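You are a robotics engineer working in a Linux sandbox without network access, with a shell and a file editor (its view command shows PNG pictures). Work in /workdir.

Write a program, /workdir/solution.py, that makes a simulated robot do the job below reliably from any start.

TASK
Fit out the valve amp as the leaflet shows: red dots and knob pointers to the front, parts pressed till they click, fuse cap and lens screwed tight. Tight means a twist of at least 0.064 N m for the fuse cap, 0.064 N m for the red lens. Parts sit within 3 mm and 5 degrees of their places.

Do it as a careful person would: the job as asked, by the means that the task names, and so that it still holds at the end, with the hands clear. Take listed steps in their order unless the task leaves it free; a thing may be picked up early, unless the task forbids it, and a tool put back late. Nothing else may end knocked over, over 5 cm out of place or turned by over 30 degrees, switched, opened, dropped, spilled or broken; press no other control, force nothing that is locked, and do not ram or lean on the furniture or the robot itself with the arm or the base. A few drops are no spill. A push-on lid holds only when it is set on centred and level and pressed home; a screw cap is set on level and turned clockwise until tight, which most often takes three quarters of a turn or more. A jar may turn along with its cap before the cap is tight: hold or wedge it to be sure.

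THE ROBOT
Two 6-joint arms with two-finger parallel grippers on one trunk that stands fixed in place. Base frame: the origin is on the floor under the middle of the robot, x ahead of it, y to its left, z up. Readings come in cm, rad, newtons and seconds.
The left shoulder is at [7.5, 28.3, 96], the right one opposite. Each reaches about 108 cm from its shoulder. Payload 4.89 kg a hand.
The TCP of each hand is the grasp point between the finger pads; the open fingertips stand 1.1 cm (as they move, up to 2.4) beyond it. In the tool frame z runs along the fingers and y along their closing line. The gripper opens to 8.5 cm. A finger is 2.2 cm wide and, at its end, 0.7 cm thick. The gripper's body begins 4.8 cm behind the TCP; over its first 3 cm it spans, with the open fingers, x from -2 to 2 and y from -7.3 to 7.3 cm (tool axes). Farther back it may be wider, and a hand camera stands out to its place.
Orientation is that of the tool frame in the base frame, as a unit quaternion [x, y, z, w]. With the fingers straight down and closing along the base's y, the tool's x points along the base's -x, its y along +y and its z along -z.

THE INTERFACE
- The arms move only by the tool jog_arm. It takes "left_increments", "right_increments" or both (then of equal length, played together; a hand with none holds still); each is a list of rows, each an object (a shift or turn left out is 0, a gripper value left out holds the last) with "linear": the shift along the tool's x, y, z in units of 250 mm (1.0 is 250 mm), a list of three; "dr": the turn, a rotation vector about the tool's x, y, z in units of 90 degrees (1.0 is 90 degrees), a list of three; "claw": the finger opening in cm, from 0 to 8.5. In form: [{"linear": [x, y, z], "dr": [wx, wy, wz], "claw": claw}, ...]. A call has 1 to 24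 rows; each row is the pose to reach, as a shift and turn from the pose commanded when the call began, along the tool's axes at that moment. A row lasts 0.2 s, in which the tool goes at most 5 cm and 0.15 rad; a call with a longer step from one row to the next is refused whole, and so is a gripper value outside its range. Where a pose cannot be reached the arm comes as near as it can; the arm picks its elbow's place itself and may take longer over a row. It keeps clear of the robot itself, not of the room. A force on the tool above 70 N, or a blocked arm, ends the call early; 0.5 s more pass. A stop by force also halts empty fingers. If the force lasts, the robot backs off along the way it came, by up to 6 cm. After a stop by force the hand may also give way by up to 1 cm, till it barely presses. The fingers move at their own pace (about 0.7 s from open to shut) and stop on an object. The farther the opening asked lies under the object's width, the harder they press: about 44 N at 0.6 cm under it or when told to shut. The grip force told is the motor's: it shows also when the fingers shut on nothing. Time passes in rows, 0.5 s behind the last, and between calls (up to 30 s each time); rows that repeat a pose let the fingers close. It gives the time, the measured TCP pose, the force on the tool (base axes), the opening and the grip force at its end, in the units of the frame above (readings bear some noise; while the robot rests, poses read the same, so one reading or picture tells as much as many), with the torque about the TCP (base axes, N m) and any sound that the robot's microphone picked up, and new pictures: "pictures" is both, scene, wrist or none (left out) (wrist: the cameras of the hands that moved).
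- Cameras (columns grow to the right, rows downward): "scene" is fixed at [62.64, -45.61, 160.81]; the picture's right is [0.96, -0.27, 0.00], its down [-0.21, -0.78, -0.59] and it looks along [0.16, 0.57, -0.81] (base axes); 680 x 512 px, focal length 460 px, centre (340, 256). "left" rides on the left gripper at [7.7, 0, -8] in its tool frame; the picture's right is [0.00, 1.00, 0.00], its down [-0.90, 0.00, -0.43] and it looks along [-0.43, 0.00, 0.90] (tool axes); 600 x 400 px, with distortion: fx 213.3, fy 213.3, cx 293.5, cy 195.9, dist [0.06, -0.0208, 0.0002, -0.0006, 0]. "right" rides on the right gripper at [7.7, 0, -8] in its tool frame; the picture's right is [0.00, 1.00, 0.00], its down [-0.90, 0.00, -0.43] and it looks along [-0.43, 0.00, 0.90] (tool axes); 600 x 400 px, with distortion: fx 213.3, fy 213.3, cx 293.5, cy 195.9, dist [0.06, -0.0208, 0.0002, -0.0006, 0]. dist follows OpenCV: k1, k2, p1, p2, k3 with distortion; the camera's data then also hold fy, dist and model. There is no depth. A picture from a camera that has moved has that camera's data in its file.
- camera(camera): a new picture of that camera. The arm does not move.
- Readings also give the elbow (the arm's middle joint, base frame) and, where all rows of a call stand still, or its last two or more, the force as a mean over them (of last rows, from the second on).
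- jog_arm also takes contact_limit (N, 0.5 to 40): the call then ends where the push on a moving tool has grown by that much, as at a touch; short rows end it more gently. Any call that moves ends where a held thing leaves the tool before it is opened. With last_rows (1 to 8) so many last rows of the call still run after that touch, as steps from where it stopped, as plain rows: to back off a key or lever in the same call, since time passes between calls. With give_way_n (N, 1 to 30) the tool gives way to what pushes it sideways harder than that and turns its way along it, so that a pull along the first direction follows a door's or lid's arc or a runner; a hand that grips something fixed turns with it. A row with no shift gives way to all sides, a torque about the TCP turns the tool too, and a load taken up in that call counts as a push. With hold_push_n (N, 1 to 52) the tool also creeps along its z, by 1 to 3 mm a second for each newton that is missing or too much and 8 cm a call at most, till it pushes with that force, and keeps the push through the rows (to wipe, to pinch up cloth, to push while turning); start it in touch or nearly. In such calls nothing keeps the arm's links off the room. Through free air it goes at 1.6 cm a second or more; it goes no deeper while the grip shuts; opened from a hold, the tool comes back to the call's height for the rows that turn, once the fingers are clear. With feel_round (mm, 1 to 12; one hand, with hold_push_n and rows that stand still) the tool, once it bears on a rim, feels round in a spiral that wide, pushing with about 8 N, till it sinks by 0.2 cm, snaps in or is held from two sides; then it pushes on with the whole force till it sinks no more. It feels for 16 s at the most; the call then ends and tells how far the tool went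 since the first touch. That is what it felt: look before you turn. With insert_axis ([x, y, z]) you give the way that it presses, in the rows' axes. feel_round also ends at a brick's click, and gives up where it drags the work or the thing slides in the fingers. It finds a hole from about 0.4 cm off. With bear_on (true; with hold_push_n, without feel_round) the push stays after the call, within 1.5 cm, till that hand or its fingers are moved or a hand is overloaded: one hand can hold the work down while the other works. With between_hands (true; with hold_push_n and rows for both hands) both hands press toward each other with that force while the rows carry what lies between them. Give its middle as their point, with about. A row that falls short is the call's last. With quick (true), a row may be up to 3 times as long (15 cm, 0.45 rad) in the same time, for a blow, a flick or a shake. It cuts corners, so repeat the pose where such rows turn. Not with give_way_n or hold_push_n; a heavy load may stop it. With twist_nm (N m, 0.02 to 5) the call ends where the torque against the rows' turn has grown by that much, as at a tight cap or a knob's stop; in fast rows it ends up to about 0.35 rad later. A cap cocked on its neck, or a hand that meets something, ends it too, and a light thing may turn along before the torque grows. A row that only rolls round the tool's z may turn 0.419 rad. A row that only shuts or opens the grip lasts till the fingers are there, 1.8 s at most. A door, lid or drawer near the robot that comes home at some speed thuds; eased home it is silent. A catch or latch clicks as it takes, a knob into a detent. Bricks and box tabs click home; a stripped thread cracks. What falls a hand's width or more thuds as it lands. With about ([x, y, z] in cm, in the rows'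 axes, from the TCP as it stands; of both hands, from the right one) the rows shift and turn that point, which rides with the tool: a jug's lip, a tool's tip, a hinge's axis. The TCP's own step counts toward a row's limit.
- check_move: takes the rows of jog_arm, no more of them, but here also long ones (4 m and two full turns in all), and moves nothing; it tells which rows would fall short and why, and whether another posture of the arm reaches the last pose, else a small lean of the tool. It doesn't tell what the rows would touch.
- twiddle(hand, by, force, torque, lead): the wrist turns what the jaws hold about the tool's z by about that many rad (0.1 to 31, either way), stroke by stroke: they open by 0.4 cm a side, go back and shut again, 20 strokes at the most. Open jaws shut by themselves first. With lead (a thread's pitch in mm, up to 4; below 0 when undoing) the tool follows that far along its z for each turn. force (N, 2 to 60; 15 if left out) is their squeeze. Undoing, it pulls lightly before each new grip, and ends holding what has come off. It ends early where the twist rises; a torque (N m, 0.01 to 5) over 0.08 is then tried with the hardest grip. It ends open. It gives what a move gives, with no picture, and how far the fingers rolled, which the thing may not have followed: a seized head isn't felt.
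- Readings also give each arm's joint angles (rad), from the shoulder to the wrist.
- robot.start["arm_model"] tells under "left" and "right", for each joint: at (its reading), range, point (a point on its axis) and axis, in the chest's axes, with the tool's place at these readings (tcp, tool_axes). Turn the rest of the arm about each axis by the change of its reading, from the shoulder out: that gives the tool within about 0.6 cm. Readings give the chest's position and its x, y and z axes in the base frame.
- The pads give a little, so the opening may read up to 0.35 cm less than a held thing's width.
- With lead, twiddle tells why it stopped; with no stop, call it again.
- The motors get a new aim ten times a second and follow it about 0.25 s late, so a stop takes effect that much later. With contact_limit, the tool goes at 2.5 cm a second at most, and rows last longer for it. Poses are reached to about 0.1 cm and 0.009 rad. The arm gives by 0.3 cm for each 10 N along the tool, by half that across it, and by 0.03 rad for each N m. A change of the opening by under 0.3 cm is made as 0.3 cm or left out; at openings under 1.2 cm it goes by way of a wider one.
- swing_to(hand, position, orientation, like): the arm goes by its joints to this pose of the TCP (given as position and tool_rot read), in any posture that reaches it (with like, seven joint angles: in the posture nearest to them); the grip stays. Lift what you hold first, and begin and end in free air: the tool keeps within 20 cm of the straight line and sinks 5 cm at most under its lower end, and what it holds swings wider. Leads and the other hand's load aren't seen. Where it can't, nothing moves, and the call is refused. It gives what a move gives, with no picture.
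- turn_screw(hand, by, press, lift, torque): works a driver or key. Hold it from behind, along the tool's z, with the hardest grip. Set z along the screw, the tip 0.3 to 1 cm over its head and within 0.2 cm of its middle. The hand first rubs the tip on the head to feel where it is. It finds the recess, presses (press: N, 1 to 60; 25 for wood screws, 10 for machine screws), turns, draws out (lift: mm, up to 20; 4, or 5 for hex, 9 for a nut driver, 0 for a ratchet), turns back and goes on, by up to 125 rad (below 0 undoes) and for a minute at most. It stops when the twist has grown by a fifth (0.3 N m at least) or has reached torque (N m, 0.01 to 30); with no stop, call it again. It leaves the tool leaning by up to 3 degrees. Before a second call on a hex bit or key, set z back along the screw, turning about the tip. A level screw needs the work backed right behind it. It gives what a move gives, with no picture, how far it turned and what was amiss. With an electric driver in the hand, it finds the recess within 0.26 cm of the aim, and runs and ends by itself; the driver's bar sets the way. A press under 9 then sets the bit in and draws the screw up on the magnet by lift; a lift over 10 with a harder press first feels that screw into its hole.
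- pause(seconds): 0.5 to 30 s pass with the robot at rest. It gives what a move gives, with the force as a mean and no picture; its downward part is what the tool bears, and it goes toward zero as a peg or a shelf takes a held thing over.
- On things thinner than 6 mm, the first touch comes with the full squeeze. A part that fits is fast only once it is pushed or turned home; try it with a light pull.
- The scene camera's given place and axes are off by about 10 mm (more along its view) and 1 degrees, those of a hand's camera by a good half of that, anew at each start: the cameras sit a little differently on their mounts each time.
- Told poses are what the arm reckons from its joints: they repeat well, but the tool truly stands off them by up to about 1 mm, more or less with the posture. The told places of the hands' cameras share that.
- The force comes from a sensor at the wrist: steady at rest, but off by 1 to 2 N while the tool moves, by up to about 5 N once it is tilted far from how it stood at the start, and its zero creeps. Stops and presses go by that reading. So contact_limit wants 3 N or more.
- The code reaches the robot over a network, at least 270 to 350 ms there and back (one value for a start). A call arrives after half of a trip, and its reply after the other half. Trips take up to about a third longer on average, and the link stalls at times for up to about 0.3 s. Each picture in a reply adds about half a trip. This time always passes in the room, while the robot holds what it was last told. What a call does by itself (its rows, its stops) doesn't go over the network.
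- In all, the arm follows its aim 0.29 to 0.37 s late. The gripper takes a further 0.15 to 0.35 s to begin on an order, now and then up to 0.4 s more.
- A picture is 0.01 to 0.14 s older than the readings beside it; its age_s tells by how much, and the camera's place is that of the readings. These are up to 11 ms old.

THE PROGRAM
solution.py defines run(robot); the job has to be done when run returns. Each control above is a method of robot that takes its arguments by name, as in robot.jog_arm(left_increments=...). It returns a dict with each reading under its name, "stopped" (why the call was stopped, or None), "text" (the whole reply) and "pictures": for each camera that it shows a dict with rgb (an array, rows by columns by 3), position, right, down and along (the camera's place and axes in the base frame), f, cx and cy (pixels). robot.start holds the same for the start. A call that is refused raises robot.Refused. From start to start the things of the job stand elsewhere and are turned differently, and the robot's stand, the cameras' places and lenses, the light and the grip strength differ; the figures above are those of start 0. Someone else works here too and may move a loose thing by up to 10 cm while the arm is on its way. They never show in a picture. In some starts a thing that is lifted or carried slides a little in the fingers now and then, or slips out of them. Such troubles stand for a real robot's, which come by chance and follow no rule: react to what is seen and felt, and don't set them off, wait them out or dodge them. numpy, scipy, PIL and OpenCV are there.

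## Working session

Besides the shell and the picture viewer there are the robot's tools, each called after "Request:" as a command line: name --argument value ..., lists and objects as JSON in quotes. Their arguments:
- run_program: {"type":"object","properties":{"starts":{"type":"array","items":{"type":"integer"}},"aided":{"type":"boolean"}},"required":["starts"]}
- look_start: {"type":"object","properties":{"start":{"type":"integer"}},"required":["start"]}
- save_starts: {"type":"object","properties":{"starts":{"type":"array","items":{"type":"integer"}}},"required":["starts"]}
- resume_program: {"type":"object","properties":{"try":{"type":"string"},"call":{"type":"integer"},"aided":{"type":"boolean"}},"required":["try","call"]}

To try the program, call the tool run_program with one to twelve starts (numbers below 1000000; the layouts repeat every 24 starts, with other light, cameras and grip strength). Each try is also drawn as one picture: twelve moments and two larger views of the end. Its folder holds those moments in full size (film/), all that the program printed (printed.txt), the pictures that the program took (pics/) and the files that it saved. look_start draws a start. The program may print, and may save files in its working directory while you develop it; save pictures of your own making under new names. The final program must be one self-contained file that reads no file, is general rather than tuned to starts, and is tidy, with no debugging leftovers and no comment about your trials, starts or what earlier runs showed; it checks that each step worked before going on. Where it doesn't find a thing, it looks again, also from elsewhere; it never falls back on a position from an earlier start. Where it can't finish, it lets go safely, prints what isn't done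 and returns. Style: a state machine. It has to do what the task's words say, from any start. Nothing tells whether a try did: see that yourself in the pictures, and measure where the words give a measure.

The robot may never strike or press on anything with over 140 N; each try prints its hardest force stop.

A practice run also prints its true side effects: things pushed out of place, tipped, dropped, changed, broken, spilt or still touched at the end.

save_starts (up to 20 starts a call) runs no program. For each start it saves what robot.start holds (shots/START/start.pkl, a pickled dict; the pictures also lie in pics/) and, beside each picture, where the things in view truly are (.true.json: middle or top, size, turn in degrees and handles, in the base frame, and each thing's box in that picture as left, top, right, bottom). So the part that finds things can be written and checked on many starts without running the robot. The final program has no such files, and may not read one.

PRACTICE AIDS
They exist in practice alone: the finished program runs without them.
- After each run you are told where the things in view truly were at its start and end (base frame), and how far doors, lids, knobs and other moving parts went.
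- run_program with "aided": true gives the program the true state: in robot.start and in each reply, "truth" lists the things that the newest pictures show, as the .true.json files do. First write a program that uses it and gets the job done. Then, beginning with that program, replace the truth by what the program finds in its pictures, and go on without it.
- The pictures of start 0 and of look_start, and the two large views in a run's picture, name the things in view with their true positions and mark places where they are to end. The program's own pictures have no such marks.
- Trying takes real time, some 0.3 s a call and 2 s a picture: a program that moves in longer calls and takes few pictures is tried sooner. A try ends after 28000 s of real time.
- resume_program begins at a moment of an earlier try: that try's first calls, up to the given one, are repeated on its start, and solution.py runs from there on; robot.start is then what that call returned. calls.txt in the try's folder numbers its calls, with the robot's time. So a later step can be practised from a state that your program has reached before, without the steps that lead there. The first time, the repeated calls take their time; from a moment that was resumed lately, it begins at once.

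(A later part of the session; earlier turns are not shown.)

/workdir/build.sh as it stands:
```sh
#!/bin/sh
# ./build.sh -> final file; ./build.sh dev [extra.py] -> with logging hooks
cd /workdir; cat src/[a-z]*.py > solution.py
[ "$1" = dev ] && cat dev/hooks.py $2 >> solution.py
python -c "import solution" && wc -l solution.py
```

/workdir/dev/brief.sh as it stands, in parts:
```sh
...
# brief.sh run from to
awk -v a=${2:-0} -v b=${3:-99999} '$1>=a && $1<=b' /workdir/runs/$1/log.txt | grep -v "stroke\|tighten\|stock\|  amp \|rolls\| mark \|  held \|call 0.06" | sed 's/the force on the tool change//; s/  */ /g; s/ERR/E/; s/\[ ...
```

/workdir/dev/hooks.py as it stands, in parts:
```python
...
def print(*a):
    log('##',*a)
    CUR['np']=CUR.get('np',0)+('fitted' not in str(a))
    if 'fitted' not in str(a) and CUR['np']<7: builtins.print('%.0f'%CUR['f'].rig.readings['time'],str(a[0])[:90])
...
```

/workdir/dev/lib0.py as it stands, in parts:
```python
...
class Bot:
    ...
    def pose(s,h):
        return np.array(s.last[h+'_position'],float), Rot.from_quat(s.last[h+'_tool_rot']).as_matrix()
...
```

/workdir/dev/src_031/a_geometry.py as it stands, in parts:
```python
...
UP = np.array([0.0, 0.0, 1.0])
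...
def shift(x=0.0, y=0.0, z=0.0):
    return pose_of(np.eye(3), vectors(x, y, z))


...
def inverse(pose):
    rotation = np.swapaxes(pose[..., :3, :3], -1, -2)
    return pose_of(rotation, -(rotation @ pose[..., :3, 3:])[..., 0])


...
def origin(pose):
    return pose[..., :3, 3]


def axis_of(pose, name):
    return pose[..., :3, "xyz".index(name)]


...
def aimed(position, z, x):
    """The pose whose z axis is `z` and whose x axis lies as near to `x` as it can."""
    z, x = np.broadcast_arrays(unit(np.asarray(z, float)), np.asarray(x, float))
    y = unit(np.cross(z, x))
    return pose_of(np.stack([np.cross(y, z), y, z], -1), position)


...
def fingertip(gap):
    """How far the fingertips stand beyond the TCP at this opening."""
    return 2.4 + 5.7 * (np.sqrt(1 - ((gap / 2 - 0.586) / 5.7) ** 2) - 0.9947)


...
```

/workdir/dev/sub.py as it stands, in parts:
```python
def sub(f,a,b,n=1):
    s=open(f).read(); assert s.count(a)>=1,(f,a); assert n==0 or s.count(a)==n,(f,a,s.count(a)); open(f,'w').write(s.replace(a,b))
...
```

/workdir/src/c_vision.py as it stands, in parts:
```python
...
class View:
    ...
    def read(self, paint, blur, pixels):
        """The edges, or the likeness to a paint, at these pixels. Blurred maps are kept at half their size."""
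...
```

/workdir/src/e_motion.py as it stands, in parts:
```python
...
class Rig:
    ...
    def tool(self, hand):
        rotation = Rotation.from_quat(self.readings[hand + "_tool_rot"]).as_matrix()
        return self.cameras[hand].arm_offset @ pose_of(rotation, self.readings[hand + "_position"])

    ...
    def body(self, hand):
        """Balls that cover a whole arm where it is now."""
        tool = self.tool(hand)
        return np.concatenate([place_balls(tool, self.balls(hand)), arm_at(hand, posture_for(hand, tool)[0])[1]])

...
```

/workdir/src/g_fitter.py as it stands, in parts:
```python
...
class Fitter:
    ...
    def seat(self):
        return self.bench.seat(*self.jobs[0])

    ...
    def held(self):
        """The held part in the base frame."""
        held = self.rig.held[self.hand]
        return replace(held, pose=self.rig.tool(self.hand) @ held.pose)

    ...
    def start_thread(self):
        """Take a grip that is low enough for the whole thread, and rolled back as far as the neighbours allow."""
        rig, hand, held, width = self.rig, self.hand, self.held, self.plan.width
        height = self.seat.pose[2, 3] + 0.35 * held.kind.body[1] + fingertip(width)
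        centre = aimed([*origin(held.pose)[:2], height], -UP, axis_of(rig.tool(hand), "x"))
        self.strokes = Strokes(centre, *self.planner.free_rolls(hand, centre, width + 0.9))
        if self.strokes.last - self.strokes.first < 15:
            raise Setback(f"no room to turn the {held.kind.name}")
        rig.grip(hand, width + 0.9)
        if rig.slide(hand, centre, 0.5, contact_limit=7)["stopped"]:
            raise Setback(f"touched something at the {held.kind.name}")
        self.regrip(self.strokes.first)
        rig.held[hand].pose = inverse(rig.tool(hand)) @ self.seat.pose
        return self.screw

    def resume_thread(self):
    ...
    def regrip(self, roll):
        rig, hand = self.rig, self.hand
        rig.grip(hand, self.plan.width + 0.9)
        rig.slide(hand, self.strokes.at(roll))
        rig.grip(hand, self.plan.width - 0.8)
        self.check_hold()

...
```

```bash
cd /workdir && cat > /tmp/e4.py <<'EOF'
exec(open('dev/sub.py').read())
sub(G,'''        height = self.seat.pose[2, 3] + 0.35 * held.kind.body[1] + fingertip(width)
        centre = aimed([*origin(held.pose)[:2], height], -UP, axis_of(rig.tool(hand), "x"))
''','''        foot = shift(*origin(held.pose)[:2], self.seat.pose[2, 3])
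        centre = foot @ aimed((0.35 * held.kind.body[1] + fingertip(width)) * UP, -UP, axis_of(rig.tool(hand), "x"))
''')
sub(G,'''        self.regrip(self.strokes.first)
        rig.held[hand].pose = inverse(rig.tool(hand)) @ self.seat.pose
        return self.screw
''','''        rig.held[hand].pose = inverse(centre) @ foot
        self.regrip(self.strokes.first)
        return self.screw
''')
EOF
python /tmp/e4.py; grep -n "def start_thread" -A24 src/g_fitter.py; awk 'length>120{print FILENAME": "FNR}' src/*.py; ./build.sh dev; cp -r src dev/src_035
```

```text
491:    def start_thread(self):
492-        """Take a grip that is low enough for the whole thread, and rolled back as far as the neighbours allow."""
493-        rig, hand, held, width = self.rig, self.hand, self.held, self.plan.width
494-        foot = shift(*origin(held.pose)[:2], self.seat.pose[2, 3])
495-        centre = foot @ aimed((0.35 * held.kind.body[1] + fingertip(width)) * UP, -UP, axis_of(rig.tool(hand), "x"))
496-        self.strokes = Strokes(centre, *self.planner.free_rolls(hand, centre, width + 0.9))
497-        if self.strokes.last - self.strokes.first < 15:
498-            raise Setback(f"no room to turn the {held.kind.name}")
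499-        rig.grip(hand, width + 0.9)
500-        if rig.slide(hand, centre, 0.5, contact_limit=7)["stopped"]:
501-            raise Setback(f"touched something at the {held.kind.name}")
502-        rig.held[hand].pose = inverse(centre) @ foot
503-        self.regrip(self.strokes.first)
504-        return self.screw
505-
506-    def resume_thread(self):
507-        """Screw on if the fingers find the part at its seat, where it hardly shows; else look for it."""
508-        held = self.held
509-        with suppress(Setback):
510-            return self.start_thread()
511-        self.let_go()
512-        return self.lose(held)
513-
514-    def screw(self):
515-        """Turn the part clockwise by a stroke, and take a new grip."""
2465 solution.py
```

Request:
run_program --starts '[172,173,174,175,176,177,178,195]'

```text
start 172: the program ran to its end; ended at 2351 s after 1141 calls; force stops 0; side effects: none; picture: runs/035_start172/film.png
truly, at the start (base frame, cm): mains fuse middle [68.0, -12.5, 76.1], turned -90.0 degrees; black power valve middle [83.5, 43.5, 79.2], turned -65.0 degrees; black power valve middle [83.5, 37.0, 79.2], turned -120.0 degrees; brown rectifier valve middle [83.5, 30.5, 79.2], turned -75.0 degrees; can capacitor middle [79.5, 52.8, 75.6], turned -161.0 degrees; can capacitor middle [63.7, 51.2, 75.6], turned -106.0 degrees; small valve middle [68.5, 43.0, 77.5], turned -70.0 degrees; valve shield middle [95.1, -17.5, 75.4], turned -28.0 degrees; small valve middle [68.5, 37.0, 77.5], turned -115.0 degrees; valve shield middle [83.6, -17.3, 75.9], turned 116.0 degrees; small valve middle [68.5, 31.0, 77.5], turned -60.0 degrees; valve shield middle [85.3, -22.3, 77.4], turned -90.0 degrees; cream knob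 middle [79.3, -11.5, 75.3], turned -60.0 degrees; cream knob middle [79.3, -16.9, 75.3], turned -130.0 degrees; cream knob middle [79.3, -22.3, 75.3], turned -105.0 degrees; cream knob middle [73.8, -11.5, 75.3], turned -40.0 degrees
truly, at the end (base frame, cm): mains fuse middle [68.9, -4.5, 81.3], turned -46.0 degrees; black power valve middle [82.4, 20.0, 84.3], turned -90.0 degrees; black power valve middle [82.4, 14.2, 84.3], turned -90.0 degrees; brown rectifier valve middle [82.4, 8.4, 84.3], turned -90.0 degrees; can capacitor middle [74.6, -3.7, 83.3], turned -91.0 degrees; can capacitor middle [74.6, 2.7, 83.3], turned -89.0 degrees; small valve middle [74.6, 9.5, 82.6], turned -90.0 degrees; valve shield middle [74.6, 9.5, 82.8], turned 173.0 degrees; small valve middle [74.6, 15.1, 82.6], turned -90.0 degrees; valve shield middle [74.6, 15.1, 82.8], turned 180.0 degrees; small valve middle [74.6, 20.7, 82.6], turned -90.0 degrees; valve shield middle [74.6, 20.7, 82.8], turned 0.0 degrees; cream knob middle [69.0, 6.0, 80.8], turned -91.0 degrees; cream knob middle [69.0, 21.0, 80.8], turned -93.0 degrees; cream knob middle [69.0, 16.0, 80.8], turned -90.0 degrees; cream knob middle [69.0, 11.0, 80.8], turned -90.0 degrees
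END notes 0 fitted 19 t 2351.0 cpu163 MB 410

start 173: the program ran to its end; ended at 2192 s after 1026 calls; force stops 0; side effects: none; picture: runs/035_start173/film.png
truly, at the start (base frame, cm): mains fuse middle [68.0, -2.5, 76.1], turned -90.0 degrees; black power valve middle [83.5, 53.5, 79.2], turned -65.0 degrees; black power valve middle [83.5, 47.0, 79.2], turned -120.0 degrees; brown rectifier valve middle [83.5, 40.5, 79.2], turned -75.0 degrees; can capacitor middle [70.3, 62.1, 75.6], turned -8.0 degrees; can capacitor middle [81.8, 63.7, 75.6], turned 167.0 degrees; small valve middle [68.5, 53.0, 77.5], turned -70.0 degrees; valve shield middle [85.3, -1.5, 77.4], turned -90.0 degrees; small valve middle [68.5, 47.0, 77.5], turned -115.0 degrees; valve shield middle [67.3, -11.4, 75.9], turned -156.0 degrees; small valve middle [68.5, 41.0, 77.5], turned -60.0 degrees; valve shield middle [68.9, -6.0, 75.9], turned 4.0 degrees; cream knob middle [79.3, -1.5, 75.3], turned -60.0 degrees; cream knob middle [79.3, -6.9, 75.3], turned -130.0 degrees; cream knob middle [79.3, -12.3, 75.3], turned -105.0 degrees; cream knob middle [73.8, -1.5, 75.3], turned -40.0 degrees
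truly, at the end (base frame, cm): mains fuse middle [68.9, 5.5, 81.3], turned -45.0 degrees; black power valve middle [82.4, 24.3, 84.3], turned -89.0 degrees; black power valve middle [82.4, 30.1, 84.3], turned -90.0 degrees; brown rectifier valve middle [82.4, 18.5, 84.3], turned -90.0 degrees; can capacitor middle [74.6, 12.7, 83.4], turned -90.0 degrees; can capacitor middle [74.6, 6.3, 83.3], turned -91.0 degrees; valve shield middle [74.6, 25.1, 82.8], turned -61.0 degrees; valve shield middle [74.6, 30.7, 82.8], turned -150.0 degrees; valve shield middle [74.6, 19.5, 82.8], turned -120.0 degrees; cream knob middle [69.0, 16.0, 80.8], turned -91.0 degrees; cream knob middle [69.0, 26.0, 80.8], turned -90.0 degrees; cream knob middle [69.0, 31.0, 80.8], turned -88.0 degrees; cream knob middle [69.0, 21.0, 80.8], turned -89.0 degrees; fuse cap middle [69.0, 5.5, 82.2], turned 60.0 degrees; red lens middle [69.0, 10.9, 80.8], turned 63.0 degrees; valve guard middle [82.4, 24.3, 84.7], turned -90.0 degrees
END notes 0 fitted 19 t 2191.5 cpu132 MB 406

start 174: the program ran to its end; ended at 2135 s after 1061 calls; force stops 0; side effects: none; picture: runs/035_start174/film.png
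truly, at the start (base frame, cm): black power valve middle [83.5, 43.5, 79.2], turned -65.0 degrees; black power valve middle [83.5, 37.0, 79.2], turned -120.0 degrees; brown rectifier valve middle [83.5, 30.5, 79.2], turned -75.0 degrees; can capacitor middle [83.2, 53.5, 75.6], turned 150.0 degrees; can capacitor middle [76.5, 33.5, 78.2], turned -55.0 degrees; small valve middle [68.5, 43.0, 77.5], turned -70.0 degrees; valve shield middle [92.7, -16.9, 75.4], turned 116.0 degrees; small valve middle [68.5, 37.0, 77.5], turned -115.0 degrees; valve shield middle [93.6, -31.0, 75.4], turned 73.0 degrees; small valve middle [68.5, 31.0, 77.5], turned -60.0 degrees; valve shield middle [66.5, -19.6, 75.9], turned 124.0 degrees; cream knob middle [79.3, -11.5, 75.3], turned -60.0 degrees; cream knob middle [79.3, -16.9, 75.3], turned -130.0 degrees; cream knob middle [79.3, -22.3, 75.3], turned -105.0 degrees; cream knob middle [73.8, -11.5, 75.3], turned -40.0 degrees; fuse cap middle [73.5, -16.9, 75.6], turned -90.0 degrees
truly, at the end (base frame, cm): black power valve middle [82.4, 20.1, 84.3], turned -90.0 degrees; black power valve middle [82.4, 14.3, 84.3], turned -90.0 degrees; brown rectifier valve middle [82.4, 8.5, 84.3], turned -90.0 degrees; can capacitor middle [74.6, -3.7, 83.3], turned -90.0 degrees; can capacitor middle [74.6, 2.7, 83.3], turned -91.0 degrees; valve shield middle [74.6, 9.5, 82.8], turned -165.0 degrees; valve shield middle [74.6, 20.7, 82.8], turned 150.0 degrees; valve shield middle [74.6, 15.1, 82.8], turned -178.0 degrees; cream knob middle [69.0, 6.0, 80.8], turned -89.0 degrees; cream knob middle [69.0, 11.0, 80.8], turned -87.0 degrees; cream knob middle [69.0, 16.0, 80.8], turned -90.0 degrees; cream knob middle [69.0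, 21.0, 80.8], turned -91.0 degrees; fuse cap middle [69.0, -4.5, 82.2], turned 75.0 degrees; red lens middle [69.0, 0.9, 80.8], turned -2.0 degrees; valve guard middle [82.4, 14.3, 84.7], turned -90.0 degrees; orange polishing cloth middle [76.8, -62.3, 75.9], its own corners [[74.4, -50.9, 74.1], [75.7, -59.6, 74.1], [85.7, -68.8, 74.1], [70.7, -63.5, 74.1]], 29% lying open
916 the shield is no longer where it was
1829 enter: the lens catches on something
END notes 2 fitted 19 t 2135.1 cpu149 MB 447

start 175: the program ran to its end; ended at 2260 s after 1136 calls; force stops 1, the hardest at 70 N; side effects: none; picture: runs/035_start175/film.png
truly, at the start (base frame, cm): mains fuse middle [68.0, -17.5, 76.1], turned -90.0 degrees; black power valve middle [83.5, 38.5, 79.2], turned -65.0 degrees; black power valve middle [83.5, 32.0, 79.2], turned -120.0 degrees; brown rectifier valve middle [83.5, 25.5, 79.2], turned -75.0 degrees; can capacitor middle [65.8, 47.7, 75.6], turned 159.0 degrees; can capacitor middle [69.6, 28.1, 77.0], turned -94.0 degrees; small valve middle [68.5, 38.0, 77.5], turned -70.0 degrees; valve shield middle [93.8, -21.3, 75.4], turned 166.0 degrees; small valve middle [68.5, 32.0, 77.5], turned -115.0 degrees; valve shield middle [93.1, -28.5, 75.4], turned -12.0 degrees; small valve middle [71.2, 21.2, 75.5], turned 116.0 degrees; valve shield middle [85.4, -22.7, 75.9], turned 165.0 degrees; cream knob middle [79.3, -16.5, 75.3], turned -60.0 degrees; cream knob middle [79.3, -21.9, 75.3], turned -130.0 degrees; cream knob middle [79.3, -27.3, 75.3], turned -105.0 degrees; cream knob middle [73.8, -16.5, 75.3], turned -40.0 degrees
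truly, at the end (base frame, cm): mains fuse middle [68.9, -9.5, 81.3], turned -45.0 degrees; black power valve middle [82.3, 15.1, 84.3], turned -89.0 degrees; black power valve middle [82.3, 9.3, 84.3], turned -90.0 degrees; brown rectifier valve middle [82.3, 3.5, 84.3], turned -90.0 degrees; can capacitor middle [74.5, -8.7, 83.3], turned -90.0 degrees; can capacitor middle [74.5, -2.3, 83.3], turned -89.0 degrees; small valve middle [74.5, 15.7, 82.6], turned -91.0 degrees; valve shield middle [74.5, 4.5, 82.8], turned 180.0 degrees; small valve middle [74.5, 10.1, 82.6], turned -90.0 degrees; valve shield middle [74.5, 10.1, 82.8], turned -105.0 degrees; small valve middle [74.5, 4.5, 82.6], turned -90.0 degrees; valve shield middle [74.5, 15.7, 82.8], turned 92.0 degrees; cream knob middle [68.9, 1.0, 80.8], turned -90.0 degrees; cream knob middle [68.9, 11.0, 80.8], turned -90.0 degrees; cream knob middle [68.9, 16.0, 80.8], turned -90.0 degrees; cream knob middle [68.9, 6.0, 80.8], turned -90.0 degrees
END notes 0 fitted 19 t 2260.3 cpu169 MB 481

start 176: the program ran to its end; ended at 2317 s after 1073 calls; force stops 0; side effects: none; picture: runs/035_start176/film.png
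truly, at the start (base frame, cm): mains fuse middle [73.0, -7.5, 76.1], turned -90.0 degrees; black power valve middle [88.5, 48.5, 79.2], turned -65.0 degrees; black power valve middle [88.5, 42.0, 79.2], turned -120.0 degrees; brown rectifier valve middle [88.5, 35.5, 79.2], turned -75.0 degrees; can capacitor middle [81.3, 58.8, 75.6], turned 13.0 degrees; can capacitor middle [69.6, 57.7, 75.6], turned 83.0 degrees; small valve middle [73.5, 48.0, 77.5], turned -70.0 degrees; valve shield middle [97.9, -19.1, 75.4], turned 25.0 degrees; small valve middle [73.5, 42.0, 77.5], turned -115.0 degrees; valve shield middle [89.8, -8.8, 75.9], turned -3.0 degrees; small valve middle [73.5, 36.0, 77.5], turned -60.0 degrees; valve shield middle [73.1, -15.0, 75.9], turned 172.0 degrees; cream knob middle [85.4, -7.4, 75.3], turned 87.0 degrees; cream knob middle [84.3, -11.9, 75.3], turned -130.0 degrees; cream knob middle [84.3, -17.3, 75.3], turned -105.0 degrees; cream knob middle [78.8, -6.5, 75.3], turned -40.0 degrees
truly, at the end (base frame, cm): mains fuse middle [74.0, 0.5, 81.3], turned 60.0 degrees; black power valve middle [87.4, 19.3, 84.3], turned -89.0 degrees; black power valve middle [87.4, 25.1, 84.3], turned -89.0 degrees; brown rectifier valve middle [87.4, 13.5, 84.3], turned -89.0 degrees; can capacitor middle [79.6, 7.7, 83.3], turned -88.0 degrees; can capacitor middle [79.6, 1.3, 83.3], turned -89.0 degrees; valve shield middle [79.6, 14.5, 82.8], turned -107.0 degrees; valve shield middle [79.6, 20.1, 82.8], turned -165.0 degrees; valve shield middle [79.6, 25.7, 82.8], turned 121.0 degrees; cream knob middle [74.0, 11.0, 80.8], turned -90.0 degrees; cream knob middle [74.0, 16.0, 80.8], turned -88.0 degrees; cream knob middle [74.0, 26.0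, 80.8], turned -90.0 degrees; cream knob middle [74.0, 21.0, 80.8], turned -89.0 degrees; fuse cap middle [74.0, 0.5, 82.2], turned -176.0 degrees; red lens middle [74.0, 5.9, 80.8], turned 34.0 degrees; valve guard middle [87.4, 19.3, 84.7], turned -90.0 degrees
519 the capacitor has slid in the fingers
END notes 1 fitted 19 t 2316.6 cpu136 MB 411

start 177: the program ran to its end; ended at 1997 s after 1026 calls; force stops 0; side effects: none; picture: runs/035_start177/film.png
truly, at the start (base frame, cm): mains fuse middle [68.0, -7.5, 76.1], turned -90.0 degrees; black power valve middle [83.5, 48.5, 79.2], turned -65.0 degrees; black power valve middle [83.5, 42.0, 79.2], turned -120.0 degrees; brown rectifier valve middle [83.5, 35.5, 79.2], turned -75.0 degrees; can capacitor middle [70.9, 56.7, 75.6], turned 157.0 degrees; can capacitor middle [62.1, 41.0, 75.6], turned 178.0 degrees; small valve middle [68.5, 48.0, 77.5], turned -70.0 degrees; valve shield middle [86.2, -10.0, 75.9], turned 106.0 degrees; small valve middle [68.5, 42.0, 77.5], turned -115.0 degrees; valve shield middle [92.1, -22.7, 75.4], turned -89.0 degrees; small valve middle [68.5, 36.0, 77.5], turned -60.0 degrees; valve shield middle [95.4, -13.8, 75.4], turned -120.0 degrees; cream knob middle [79.3, -6.5, 75.3], turned -60.0 degrees; cream knob middle [79.3, -11.9, 75.3], turned -130.0 degrees; cream knob middle [79.3, -17.3, 75.3], turned -105.0 degrees; cream knob middle [73.8, -6.5, 75.3], turned -40.0 degrees
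truly, at the end (base frame, cm): black power valve middle [82.4, 19.3, 84.3], turned -91.0 degrees; black power valve middle [82.4, 25.1, 84.3], turned -90.0 degrees; brown rectifier valve middle [82.4, 13.5, 84.3], turned -89.0 degrees; can capacitor middle [74.6, 7.7, 83.3], turned -89.0 degrees; can capacitor middle [74.6, 1.3, 83.3], turned -89.0 degrees; valve shield middle [74.6, 25.7, 82.8], turned -127.0 degrees; valve shield middle [74.6, 20.1, 82.8], turned -150.0 degrees; valve shield middle [74.6, 14.5, 82.8], turned 179.0 degrees; cream knob middle [69.0, 11.0, 80.8], turned -90.0 degrees; cream knob middle [69.0, 16.0, 80.8], turned -89.0 degrees; cream knob middle [69.0, 26.0, 80.8], turned -91.0 degrees; cream knob middle [69.0, 21.0, 80.8], turned -89.0 degrees; fuse cap middle [69.0, 0.5, 82.2], turned -179.0 degrees; red lens middle [69.0, 5.9, 80.8], turned 34.0 degrees; valve guard middle [82.4, 19.3, 84.7], turned -90.0 degrees; orange polishing cloth middle [77.2, -57.2, 75.7], its own corners [[76.1, -44.6, 74.7], [75.6, -54.5, 74.1], [85.7, -63.8, 74.1], [70.7, -58.6, 74.1]], 30% lying open
END notes 0 fitted 19 t 1997.3 cpu139 MB 406

start 178: the program ran to its end; ended at 1934 s after 934 calls; force stops 0; side effects: none; picture: runs/035_start178/film.png
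truly, at the start (base frame, cm): mains fuse middle [68.0, -12.5, 76.1], turned -90.0 degrees; black power valve middle [83.5, 43.5, 79.2], turned -65.0 degrees; black power valve middle [83.5, 37.0, 79.2], turned -120.0 degrees; brown rectifier valve middle [83.5, 30.5, 79.2], turned -75.0 degrees; can capacitor middle [79.4, 53.9, 75.6], turned 164.0 degrees; can capacitor middle [76.5, 33.5, 78.2], turned -55.0 degrees; small valve middle [68.5, 43.0, 77.5], turned -70.0 degrees; valve shield middle [85.4, -14.8, 75.9], turned 2.0 degrees; small valve middle [68.5, 37.0, 77.5], turned -115.0 degrees; valve shield middle [94.9, -17.7, 75.4], turned -54.0 degrees; small valve middle [68.5, 31.0, 77.5], turned -60.0 degrees; valve shield middle [68.9, -21.5, 75.9], turned -33.0 degrees; cream knob middle [79.3, -11.5, 75.3], turned -60.0 degrees; cream knob middle [79.3, -16.9, 75.3], turned -130.0 degrees; cream knob middle [79.3, -22.3, 75.3], turned -105.0 degrees; cream knob middle [73.8, -11.5, 75.3], turned -40.0 degrees
truly, at the end (base frame, cm): black power valve middle [82.3, 20.1, 84.3], turned -91.0 degrees; black power valve middle [82.3, 14.3, 84.3], turned -91.0 degrees; brown rectifier valve middle [82.3, 8.5, 84.3], turned -89.0 degrees; can capacitor middle [74.5, -3.7, 83.3], turned -89.0 degrees; can capacitor middle [74.5, 2.7, 83.4], turned -90.0 degrees; small valve middle [74.5, 9.5, 82.6], turned -91.0 degrees; valve shield middle [74.5, 15.1, 82.8], turned 132.0 degrees; small valve middle [74.5, 15.1, 82.6], turned -91.0 degrees; valve shield middle [74.5, 9.5, 82.8], turned 149.0 degrees; small valve middle [74.5, 20.7, 82.6], turned -90.0 degrees; valve shield middle [74.5, 20.7, 82.8], turned 137.0 degrees; cream knob middle [68.9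, 6.0, 80.8], turned -92.0 degrees; cream knob middle [68.9, 21.0, 80.8], turned -91.0 degrees; cream knob middle [68.9, 16.0, 80.8], turned -91.0 degrees; cream knob middle [68.9, 11.0, 80.8], turned -91.0 degrees; fuse cap middle [68.9, -4.5, 82.2], turned 21.0 degrees
END notes 0 fitted 19 t 1933.5 cpu133 MB 406

start 195: the program ran to its end; ended at 2054 s after 1000 calls; force stops 0; side effects: none; picture: runs/035_start195/film.png
truly, at the start (base frame, cm): mains fuse middle [68.0, -17.5, 76.1], turned -90.0 degrees; black power valve middle [83.5, 38.5, 79.2], turned -65.0 degrees; black power valve middle [83.5, 32.0, 79.2], turned -120.0 degrees; brown rectifier valve middle [83.5, 25.5, 79.2], turned -75.0 degrees; can capacitor middle [71.8, 47.5, 75.6], turned -178.0 degrees; can capacitor middle [84.3, 47.8, 75.6], turned 91.0 degrees; small valve middle [68.5, 38.0, 77.5], turned -70.0 degrees; valve shield middle [84.9, -26.8, 75.9], turned 177.0 degrees; small valve middle [68.5, 32.0, 77.5], turned -115.0 degrees; valve shield middle [95.2, -34.9, 75.4], turned 141.0 degrees; small valve middle [68.5, 26.0, 77.5], turned -60.0 degrees; valve shield middle [67.4, -26.6, 75.9], turned 143.0 degrees; cream knob middle [79.3, -16.5, 75.3], turned -60.0 degrees; cream knob middle [79.3, -21.9, 75.3], turned -130.0 degrees; cream knob middle [79.3, -27.3, 75.3], turned -105.0 degrees; cream knob middle [73.8, -16.5, 75.3], turned -40.0 degrees
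truly, at the end (base frame, cm): black power valve middle [82.3, 15.1, 84.3], turned -89.0 degrees; black power valve middle [82.3, 9.3, 84.3], turned -90.0 degrees; brown rectifier valve middle [82.3, 3.5, 84.3], turned -90.0 degrees; can capacitor middle [74.5, -8.6, 83.3], turned -89.0 degrees; can capacitor middle [74.5, -2.2, 83.3], turned -89.0 degrees; small valve middle [74.5, 4.6, 82.6], turned -89.0 degrees; valve shield middle [74.5, 10.2, 82.8], turned -166.0 degrees; small valve middle [74.5, 10.2, 82.6], turned -89.0 degrees; valve shield middle [74.5, 4.6, 82.8], turned -180.0 degrees; small valve middle [74.5, 15.8, 82.6], turned -89.0 degrees; valve shield middle [74.5, 15.8, 82.8], turned 164.0 degrees; cream knob middle [68.9, 1.1, 80.8], turned -92.0 degrees; cream knob middle [68.9, 6.1, 80.8], turned -89.0 degrees; cream knob middle [68.9, 16.1, 80.8], turned -91.0 degrees; cream knob middle [68.9, 11.1, 80.8], turned -90.0 degrees; fuse cap middle [68.9, -9.4, 82.2], turned 31.0 degrees
1183 the knob is no longer where it was
END notes 1 fitted 19 t 2053.3 cpu130 MB 450
```

```bash
cd /workdir; grep -n -i "70 N\|above 70\|force stop" runs/035_start175/calls.txt | head -3 | cut -c1-250; grep -n "call F\|press.* [6-7][0-9]@" runs/035_start175/log.txt | cut -c1-200; echo; awk '/fuse cap fitted/{f=1} f' runs/035_start174/log.txt | grep -v stroke | sed 's/the force on the tool change//; s/  */ /g' | cut -c1-140; echo; for s in 172 173 174 175 176 177 178 195; do echo == $s; grep "rolls\|tighten.*release" runs/035_start$s/log.txt | sed 's/  */ /g' | cut -c1-140; done
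```

```text
52: 576    call F [-0.3  1.1  3.8] M0.020 gap 0.0  snap the force on the tool passed

1761 ## fuse cap fitted
1771 exam r 2 lens [ -3.4 -30.6 0. 0. 0.1 0. ] m0.39 
1771 plan 3.5 right tilt0 lean0 tip0.1 w 1.8 -> None
1802 held 
1809 call 4.5 F [ 0. 0.1 -2.3] M-0.040 gap 1.75 over0.45 
1814 press 6@0.45 10@0.45 -0@0.56 
1822 hemmed -0@0.73 3@0.75 0@0.76 -0@0.55 False
1827 call 8 4 F [1.3 0.6 0.6] M-0.050 gap 1.75 over0.53 it sank and bears again, or h: [-0.09, -0.05, 0.0]
1829 call 4.5 F [0.5 0. 0.4] M-0.050 gap 1.75 over0.53 
1829 ## enter: the lens catches on something
1834 held 
1841 held 
1848 call 4.5 F [0.2 0.1 0.3] M-0.050 gap 1.75 over0.20 
1863 exam r 2 lens [ 2.5 -25. 180. 0. 0. 0. ] m0.43 
1863 plan 3.9 right tilt0 lean0 tip0.1 w 1.8 -> None
1887 held 
1894 call 4.5 F [0.9 0.1 0.2] M-0.040 gap 1.75 over0.40 
1900 press 6@0.39 10@0.39 0@0.39 
1908 rolls -6.0 69.0
2058 call 0.06 F [ 0.4 0. -0.4] M-0.120 gap 1.75 over0.01 the torque grew by the amoun
2100 tighten -0.060 -0.060 -0.060 -0.060 -0.005 0.015 0.010 0.030 0.025 0.035 -0.050 -0.025 -0.015 -0.040 screw turned1078 
2101 call 0.06 F [ 0.9 0. -0.5] M-0.160 gap 1.78 over0.02 the torque grew by the amoun
2126 tighten -0.050 -0.050 -0.050 -0.050 0.055 0.060 0.055 0.065 release turned1085 
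2130 ## lens fitted

== 172
1851 rolls -14.285714285721088 85.71428571432652
2054 tighten -0.010 -0.010 -0.005 0.000 0.085 0.095 0.090 0.140 0.140 release turned1087 
2114 rolls -36.0 39.0
2342 tighten -0.010 -0.010 -0.015 -0.020 0.075 0.105 0.105 0.120 release turned1099 
== 173
1723 rolls -30.55555555557819 69.44444444449589
1903 tighten 0.040 0.040 0.040 0.040 0.135 0.115 0.140 0.150 0.145 0.150 0.125 0.170 release turned1078 
1970 rolls -6.0 66.0
2182 tighten 0.005 0.000 -0.005 -0.005 0.060 0.080 0.080 0.090 0.100 0.105 0.090 0.095 0.105 0.105 release turned1091 
== 174
1540 rolls -16.666666666679014 83.33333333339506
1757 tighten -0.045 -0.050 -0.045 -0.035 0.045 0.040 0.050 0.045 0.015 0.030 0.055 0.065 0.035 0.090 release turned1092 
1908 rolls -6.0 69.0
2126 tighten -0.050 -0.050 -0.050 -0.050 0.055 0.060 0.055 0.065 release turned1085 
== 175
1752 rolls -58.333333333376544 41.66666666669753
1952 tighten -0.050 -0.050 -0.050 -0.050 0.080 0.070 0.050 0.110 0.050 release turned1091 
2013 rolls -51.0 24.0
2251 tighten -0.030 -0.030 -0.025 -0.025 0.010 0.025 0.065 0.070 0.050 -0.040 -0.080 0.055 0.125 0.095 release turned1099 
== 176
1816 rolls -42.0 15.0
2040 tighten -0.040 -0.040 -0.040 -0.040 0.010 0.040 0.045 0.070 0.085 0.080 0.070 0.055 release turned1083 
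2109 rolls -36.0 39.0
2307 tighten -0.020 -0.025 -0.030 -0.030 0.045 0.055 0.070 0.070 0.070 0.080 0.085 0.095 release turned1083 
== 177
1506 rolls -45.0 15.0
1747 tighten -0.020 -0.020 -0.015 -0.015 0.000 0.040 0.095 0.055 0.090 0.120 release turned1093 
1812 rolls -36.0 39.0
1988 tighten -0.030 -0.030 -0.030 -0.025 0.075 0.100 0.095 0.080 0.080 0.090 release turned1085 
== 178
1507 rolls -71.42857142860544 28.571428571442176
1673 tighten -0.040 -0.040 -0.040 -0.040 0.040 0.040 0.055 0.055 0.070 0.080 0.085 release turned1079 
1738 rolls -21.0 54.0
1924 tighten -0.025 -0.030 -0.025 -0.025 0.070 0.085 0.095 0.085 0.085 0.095 release turned1107 
== 195
1552 rolls -57.14285714288435 42.85714285716326
1751 tighten 0.015 0.015 0.020 0.020 0.145 0.130 0.225 release turned1090 
1814 rolls -51.0 24.0
2044 tighten 0.015 0.020 0.020 0.020 0.040 0.080 0.095 0.095 0.140 release turned1097 
```

```bash
cd /workdir && sed -n 42,56p runs/035_start175/log.txt | cut -c1-200; echo; echo "peak press forces, all runs:"; grep -h "   press" runs/03[0-25]_*/log.txt | python3 -c "
import sys,re,collections
P=[max(int(x) for x in re.findall(r'(-?\d+)@',l)) for l in sys.stdin if '@' in l]
print(len(P),sorted(P)[-25:])"; echo; echo "fingertip presses:"; grep -h "   press" runs/03[0-25]_*/log.txt | grep "@[89][0-9]\." | cut -c1-170 | tail -25
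```

```text
 496   plan 1.9 left tilt0 lean0 tip2.6 w 3.2 -> None
 522   held mark [-1.79  0.87] 
 529    call 4.5 F [ 0.4  0.  -0.3] M0.020 gap 3.16 over0.76  the force on the tool change
 537    press 5@0.73 9@0.65 9@0.64 0@0.64 
 538   held mark [0.31 0.67] 
 548    press 6@0.65 14@0.62 19@0.62 21@0.31 0@0.31 
 548   FELT 0.6355275565364877 
 549   held mark [1.43 0.59] 
 552   held mark [0.87 0.56] 
 564    call 4.5 F [-0.1 -0.2  1.5] M0.020 gap 0.0   the force on the tool change
 576    call F [-0.3  1.1  3.8] M0.020 gap 0.0  snap the force on the tool passed
 576    press 6@89.58 14@89.58 19@89.60 25@89.59 30@89.53 4@89.15 click
 577 ## capacitor fitted
 595   exam l 3 capacitor [-10.7  44.2 339.3   1.    0.    0. ] m0.36 
 595   plan 10.6 left tilt45 lean45 tip2.7 w 3.2 -> [  0.  25. 180.   3.   0.   0.]

peak press forces, all runs:
748 [32, 32, 33, 33, 33, 33, 33, 33, 34, 34, 34, 34, 34, 35, 36, 37, 37, 38, 41, 45, 48, 50, 51, 53, 54]

fingertip presses:
 996    press 5@88.41 12@88.38 17@88.36 21@88.35 27@88.33 31@88.23 3@88.28 click
 605    press 8@89.72 14@89.72 19@89.71 26@89.68 31@89.63 33@89.35 3@89.37 
 792    press 7@89.59 14@89.59 19@89.58 26@89.55 31@89.46 30@89.10 1@89.11 click
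1003    press 9@89.65 14@89.66 19@89.66 26@89.63 31@89.58 32@89.26 1@89.26 click
1429    press 8@88.33 14@88.31 19@88.26 24@88.24 29@88.16 4@88.22 click
 707    press 6@89.57 13@89.53 19@89.53 21@89.27 0@89.28 click
 442    press 6@92.53 12@92.51 18@92.49 23@92.49 29@92.44 34@92.36 2@92.41 click
 708    press 6@89.66 13@89.66 19@89.65 26@89.64 24@89.20 1@89.21 click
1401    press 6@88.23 13@88.22 19@88.21 24@88.19 30@88.10 0@88.13 click
1084    press 7@88.44 11@88.42 15@88.41 20@88.39 25@88.37 28@88.29 4@88.34 click
 528    press 6@89.72 13@89.71 18@89.71 25@89.70 30@89.69 34@89.40 1@89.42 click
1326    press 6@88.23 14@88.21 20@88.20 27@88.08 3@88.10 click
 594    press 6@89.41 13@89.41 18@89.40 25@89.39 30@89.39 37@89.34 3@89.36 click
 963    press 6@88.46 12@88.43 16@88.37 20@88.31 3@88.36 click
1154    press 9@88.33 13@88.31 18@88.29 22@88.29 26@88.23 31@88.18 4@88.24 click
 479    press 5@92.39 12@92.37 18@92.35 25@92.35 29@92.30 34@92.25 -0@92.30 click
 696    press 5@89.69 13@89.69 18@89.68 25@89.66 30@89.62 34@89.33 1@89.34 click
 927    press 7@89.57 12@89.57 19@89.56 24@89.56 29@89.55 30@89.15 -0@89.17 click
1344    press 7@88.37 14@88.34 18@88.32 23@88.29 27@88.21 5@88.27 click
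 589    press 6@89.59 14@89.59 20@89.59 22@89.33 0@89.34 click
1403    press 9@84.10 16@84.09 23@84.08 29@83.99 1@84.01 click
1620    press 9@84.11 16@84.10 22@84.09 30@83.97 4@83.99 click
 576    press 6@89.58 14@89.58 19@89.60 25@89.59 30@89.53 4@89.15 click
 656    press 7@89.71 14@89.71 19@89.70 26@89.67 31@89.66 32@89.29 1@89.32 click
```

```bash
cd /workdir && ./build.sh && cp solution.py dev/final_036.py && sed -n 1,30p solution.py && grep -n "open(\|pickle\|truth\|aided\|imread\|np.load" solution.py; grep -n "#" solution.py | cut -c1-150; awk 'length>120' solution.py | wc -l; python - <<'EOF'
import ast,re,collections
src=open('solution.py').read(); t=ast.parse(src)
names=[n.name for n in ast.walk(t) if isinstance(n,(ast.FunctionDef,ast.ClassDef))]+[x.id for n in t.body if isinstance(n,ast.Assign) for tg in n.targets for x in ast.walk(tg) if isinstance(x,ast.Name)]+[a.asname or a.name for n in t.body if isinstance(n,(ast.Import,ast.ImportFrom)) for a in n.names]
print('unused',[n for n in set(names) if len(re.findall(r'\b'+n+r'\b',src))<2])
EOF
```

```text
2400 solution.py
"""Fits out the valve amp in the leaflet's order.

The program finds the amp, calibrates the hand cameras on its red dots and then, part by part,
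finds the part by fitting its shape to pictures, plans a grasp, sets the part down and takes it
anew where that is needed, and presses or screws it home. `Fitter` at the end is the state machine.

Lengths are in cm, and poses are 4x4 matrices (or stacks of them). The amp's frame has its origin
in the middle of the top plate, x towards the back and y to the left. A part's frame has its
origin in the middle of its foot, z towards its top and x towards its red dot or pointer.
"""
from contextlib import suppress
from dataclasses import dataclass, field, replace
from functools import cached_property, lru_cache
from itertools import combinations, islice, product

import cv2
import numpy as np
from scipy.ndimage import gaussian_filter, grey_dilation
from scipy.optimize import least_squares
from scipy.spatial.transform import Rotation

RANDOM = np.random.default_rng(0)
UP = np.array([0.0, 0.0, 1.0])


# ---------------------------------------------------------------- geometry

def pose_of(rotation, position):
    rotation, position = np.asarray(rotation, float), np.asarray(position, float)
    pose = np.zeros(np.broadcast_shapes(rotation.shape[:-2], position.shape[:-1]) + (4, 4))
26:# ---------------------------------------------------------------- geometry
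186:# ---------------------------------------------------------------- the robot's shape
277:# ---------------------------------------------------------------- the amp and its tray
307:# ---------------------------------------------------------------- the parts
549:# The means and spreads of each paint's lightness, redness and yellowness (see View.tones).
566:# ---------------------------------------------------------------- pictures
730:# ---------------------------------------------------------------- finding the amp
816:# ---------------------------------------------------------------- fitting shapes to pictures
980:# ---------------------------------------------------------------- what is known of the bench
1328:# ---------------------------------------------------------------- moving the arms
1578:# ---------------------------------------------------------------- planning grasps
1794:# ---------------------------------------------------------------- the job
1796:# A look is a point on the bench, the way from it to the camera (both in the amp's frame) and the distance.
1873:    # ------------------------------------------------------------ states: finding things
2027:    # ------------------------------------------------------------ states: moving a part
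2359:    # ------------------------------------------------------------ states: setbacks and the end
0
unused []
```

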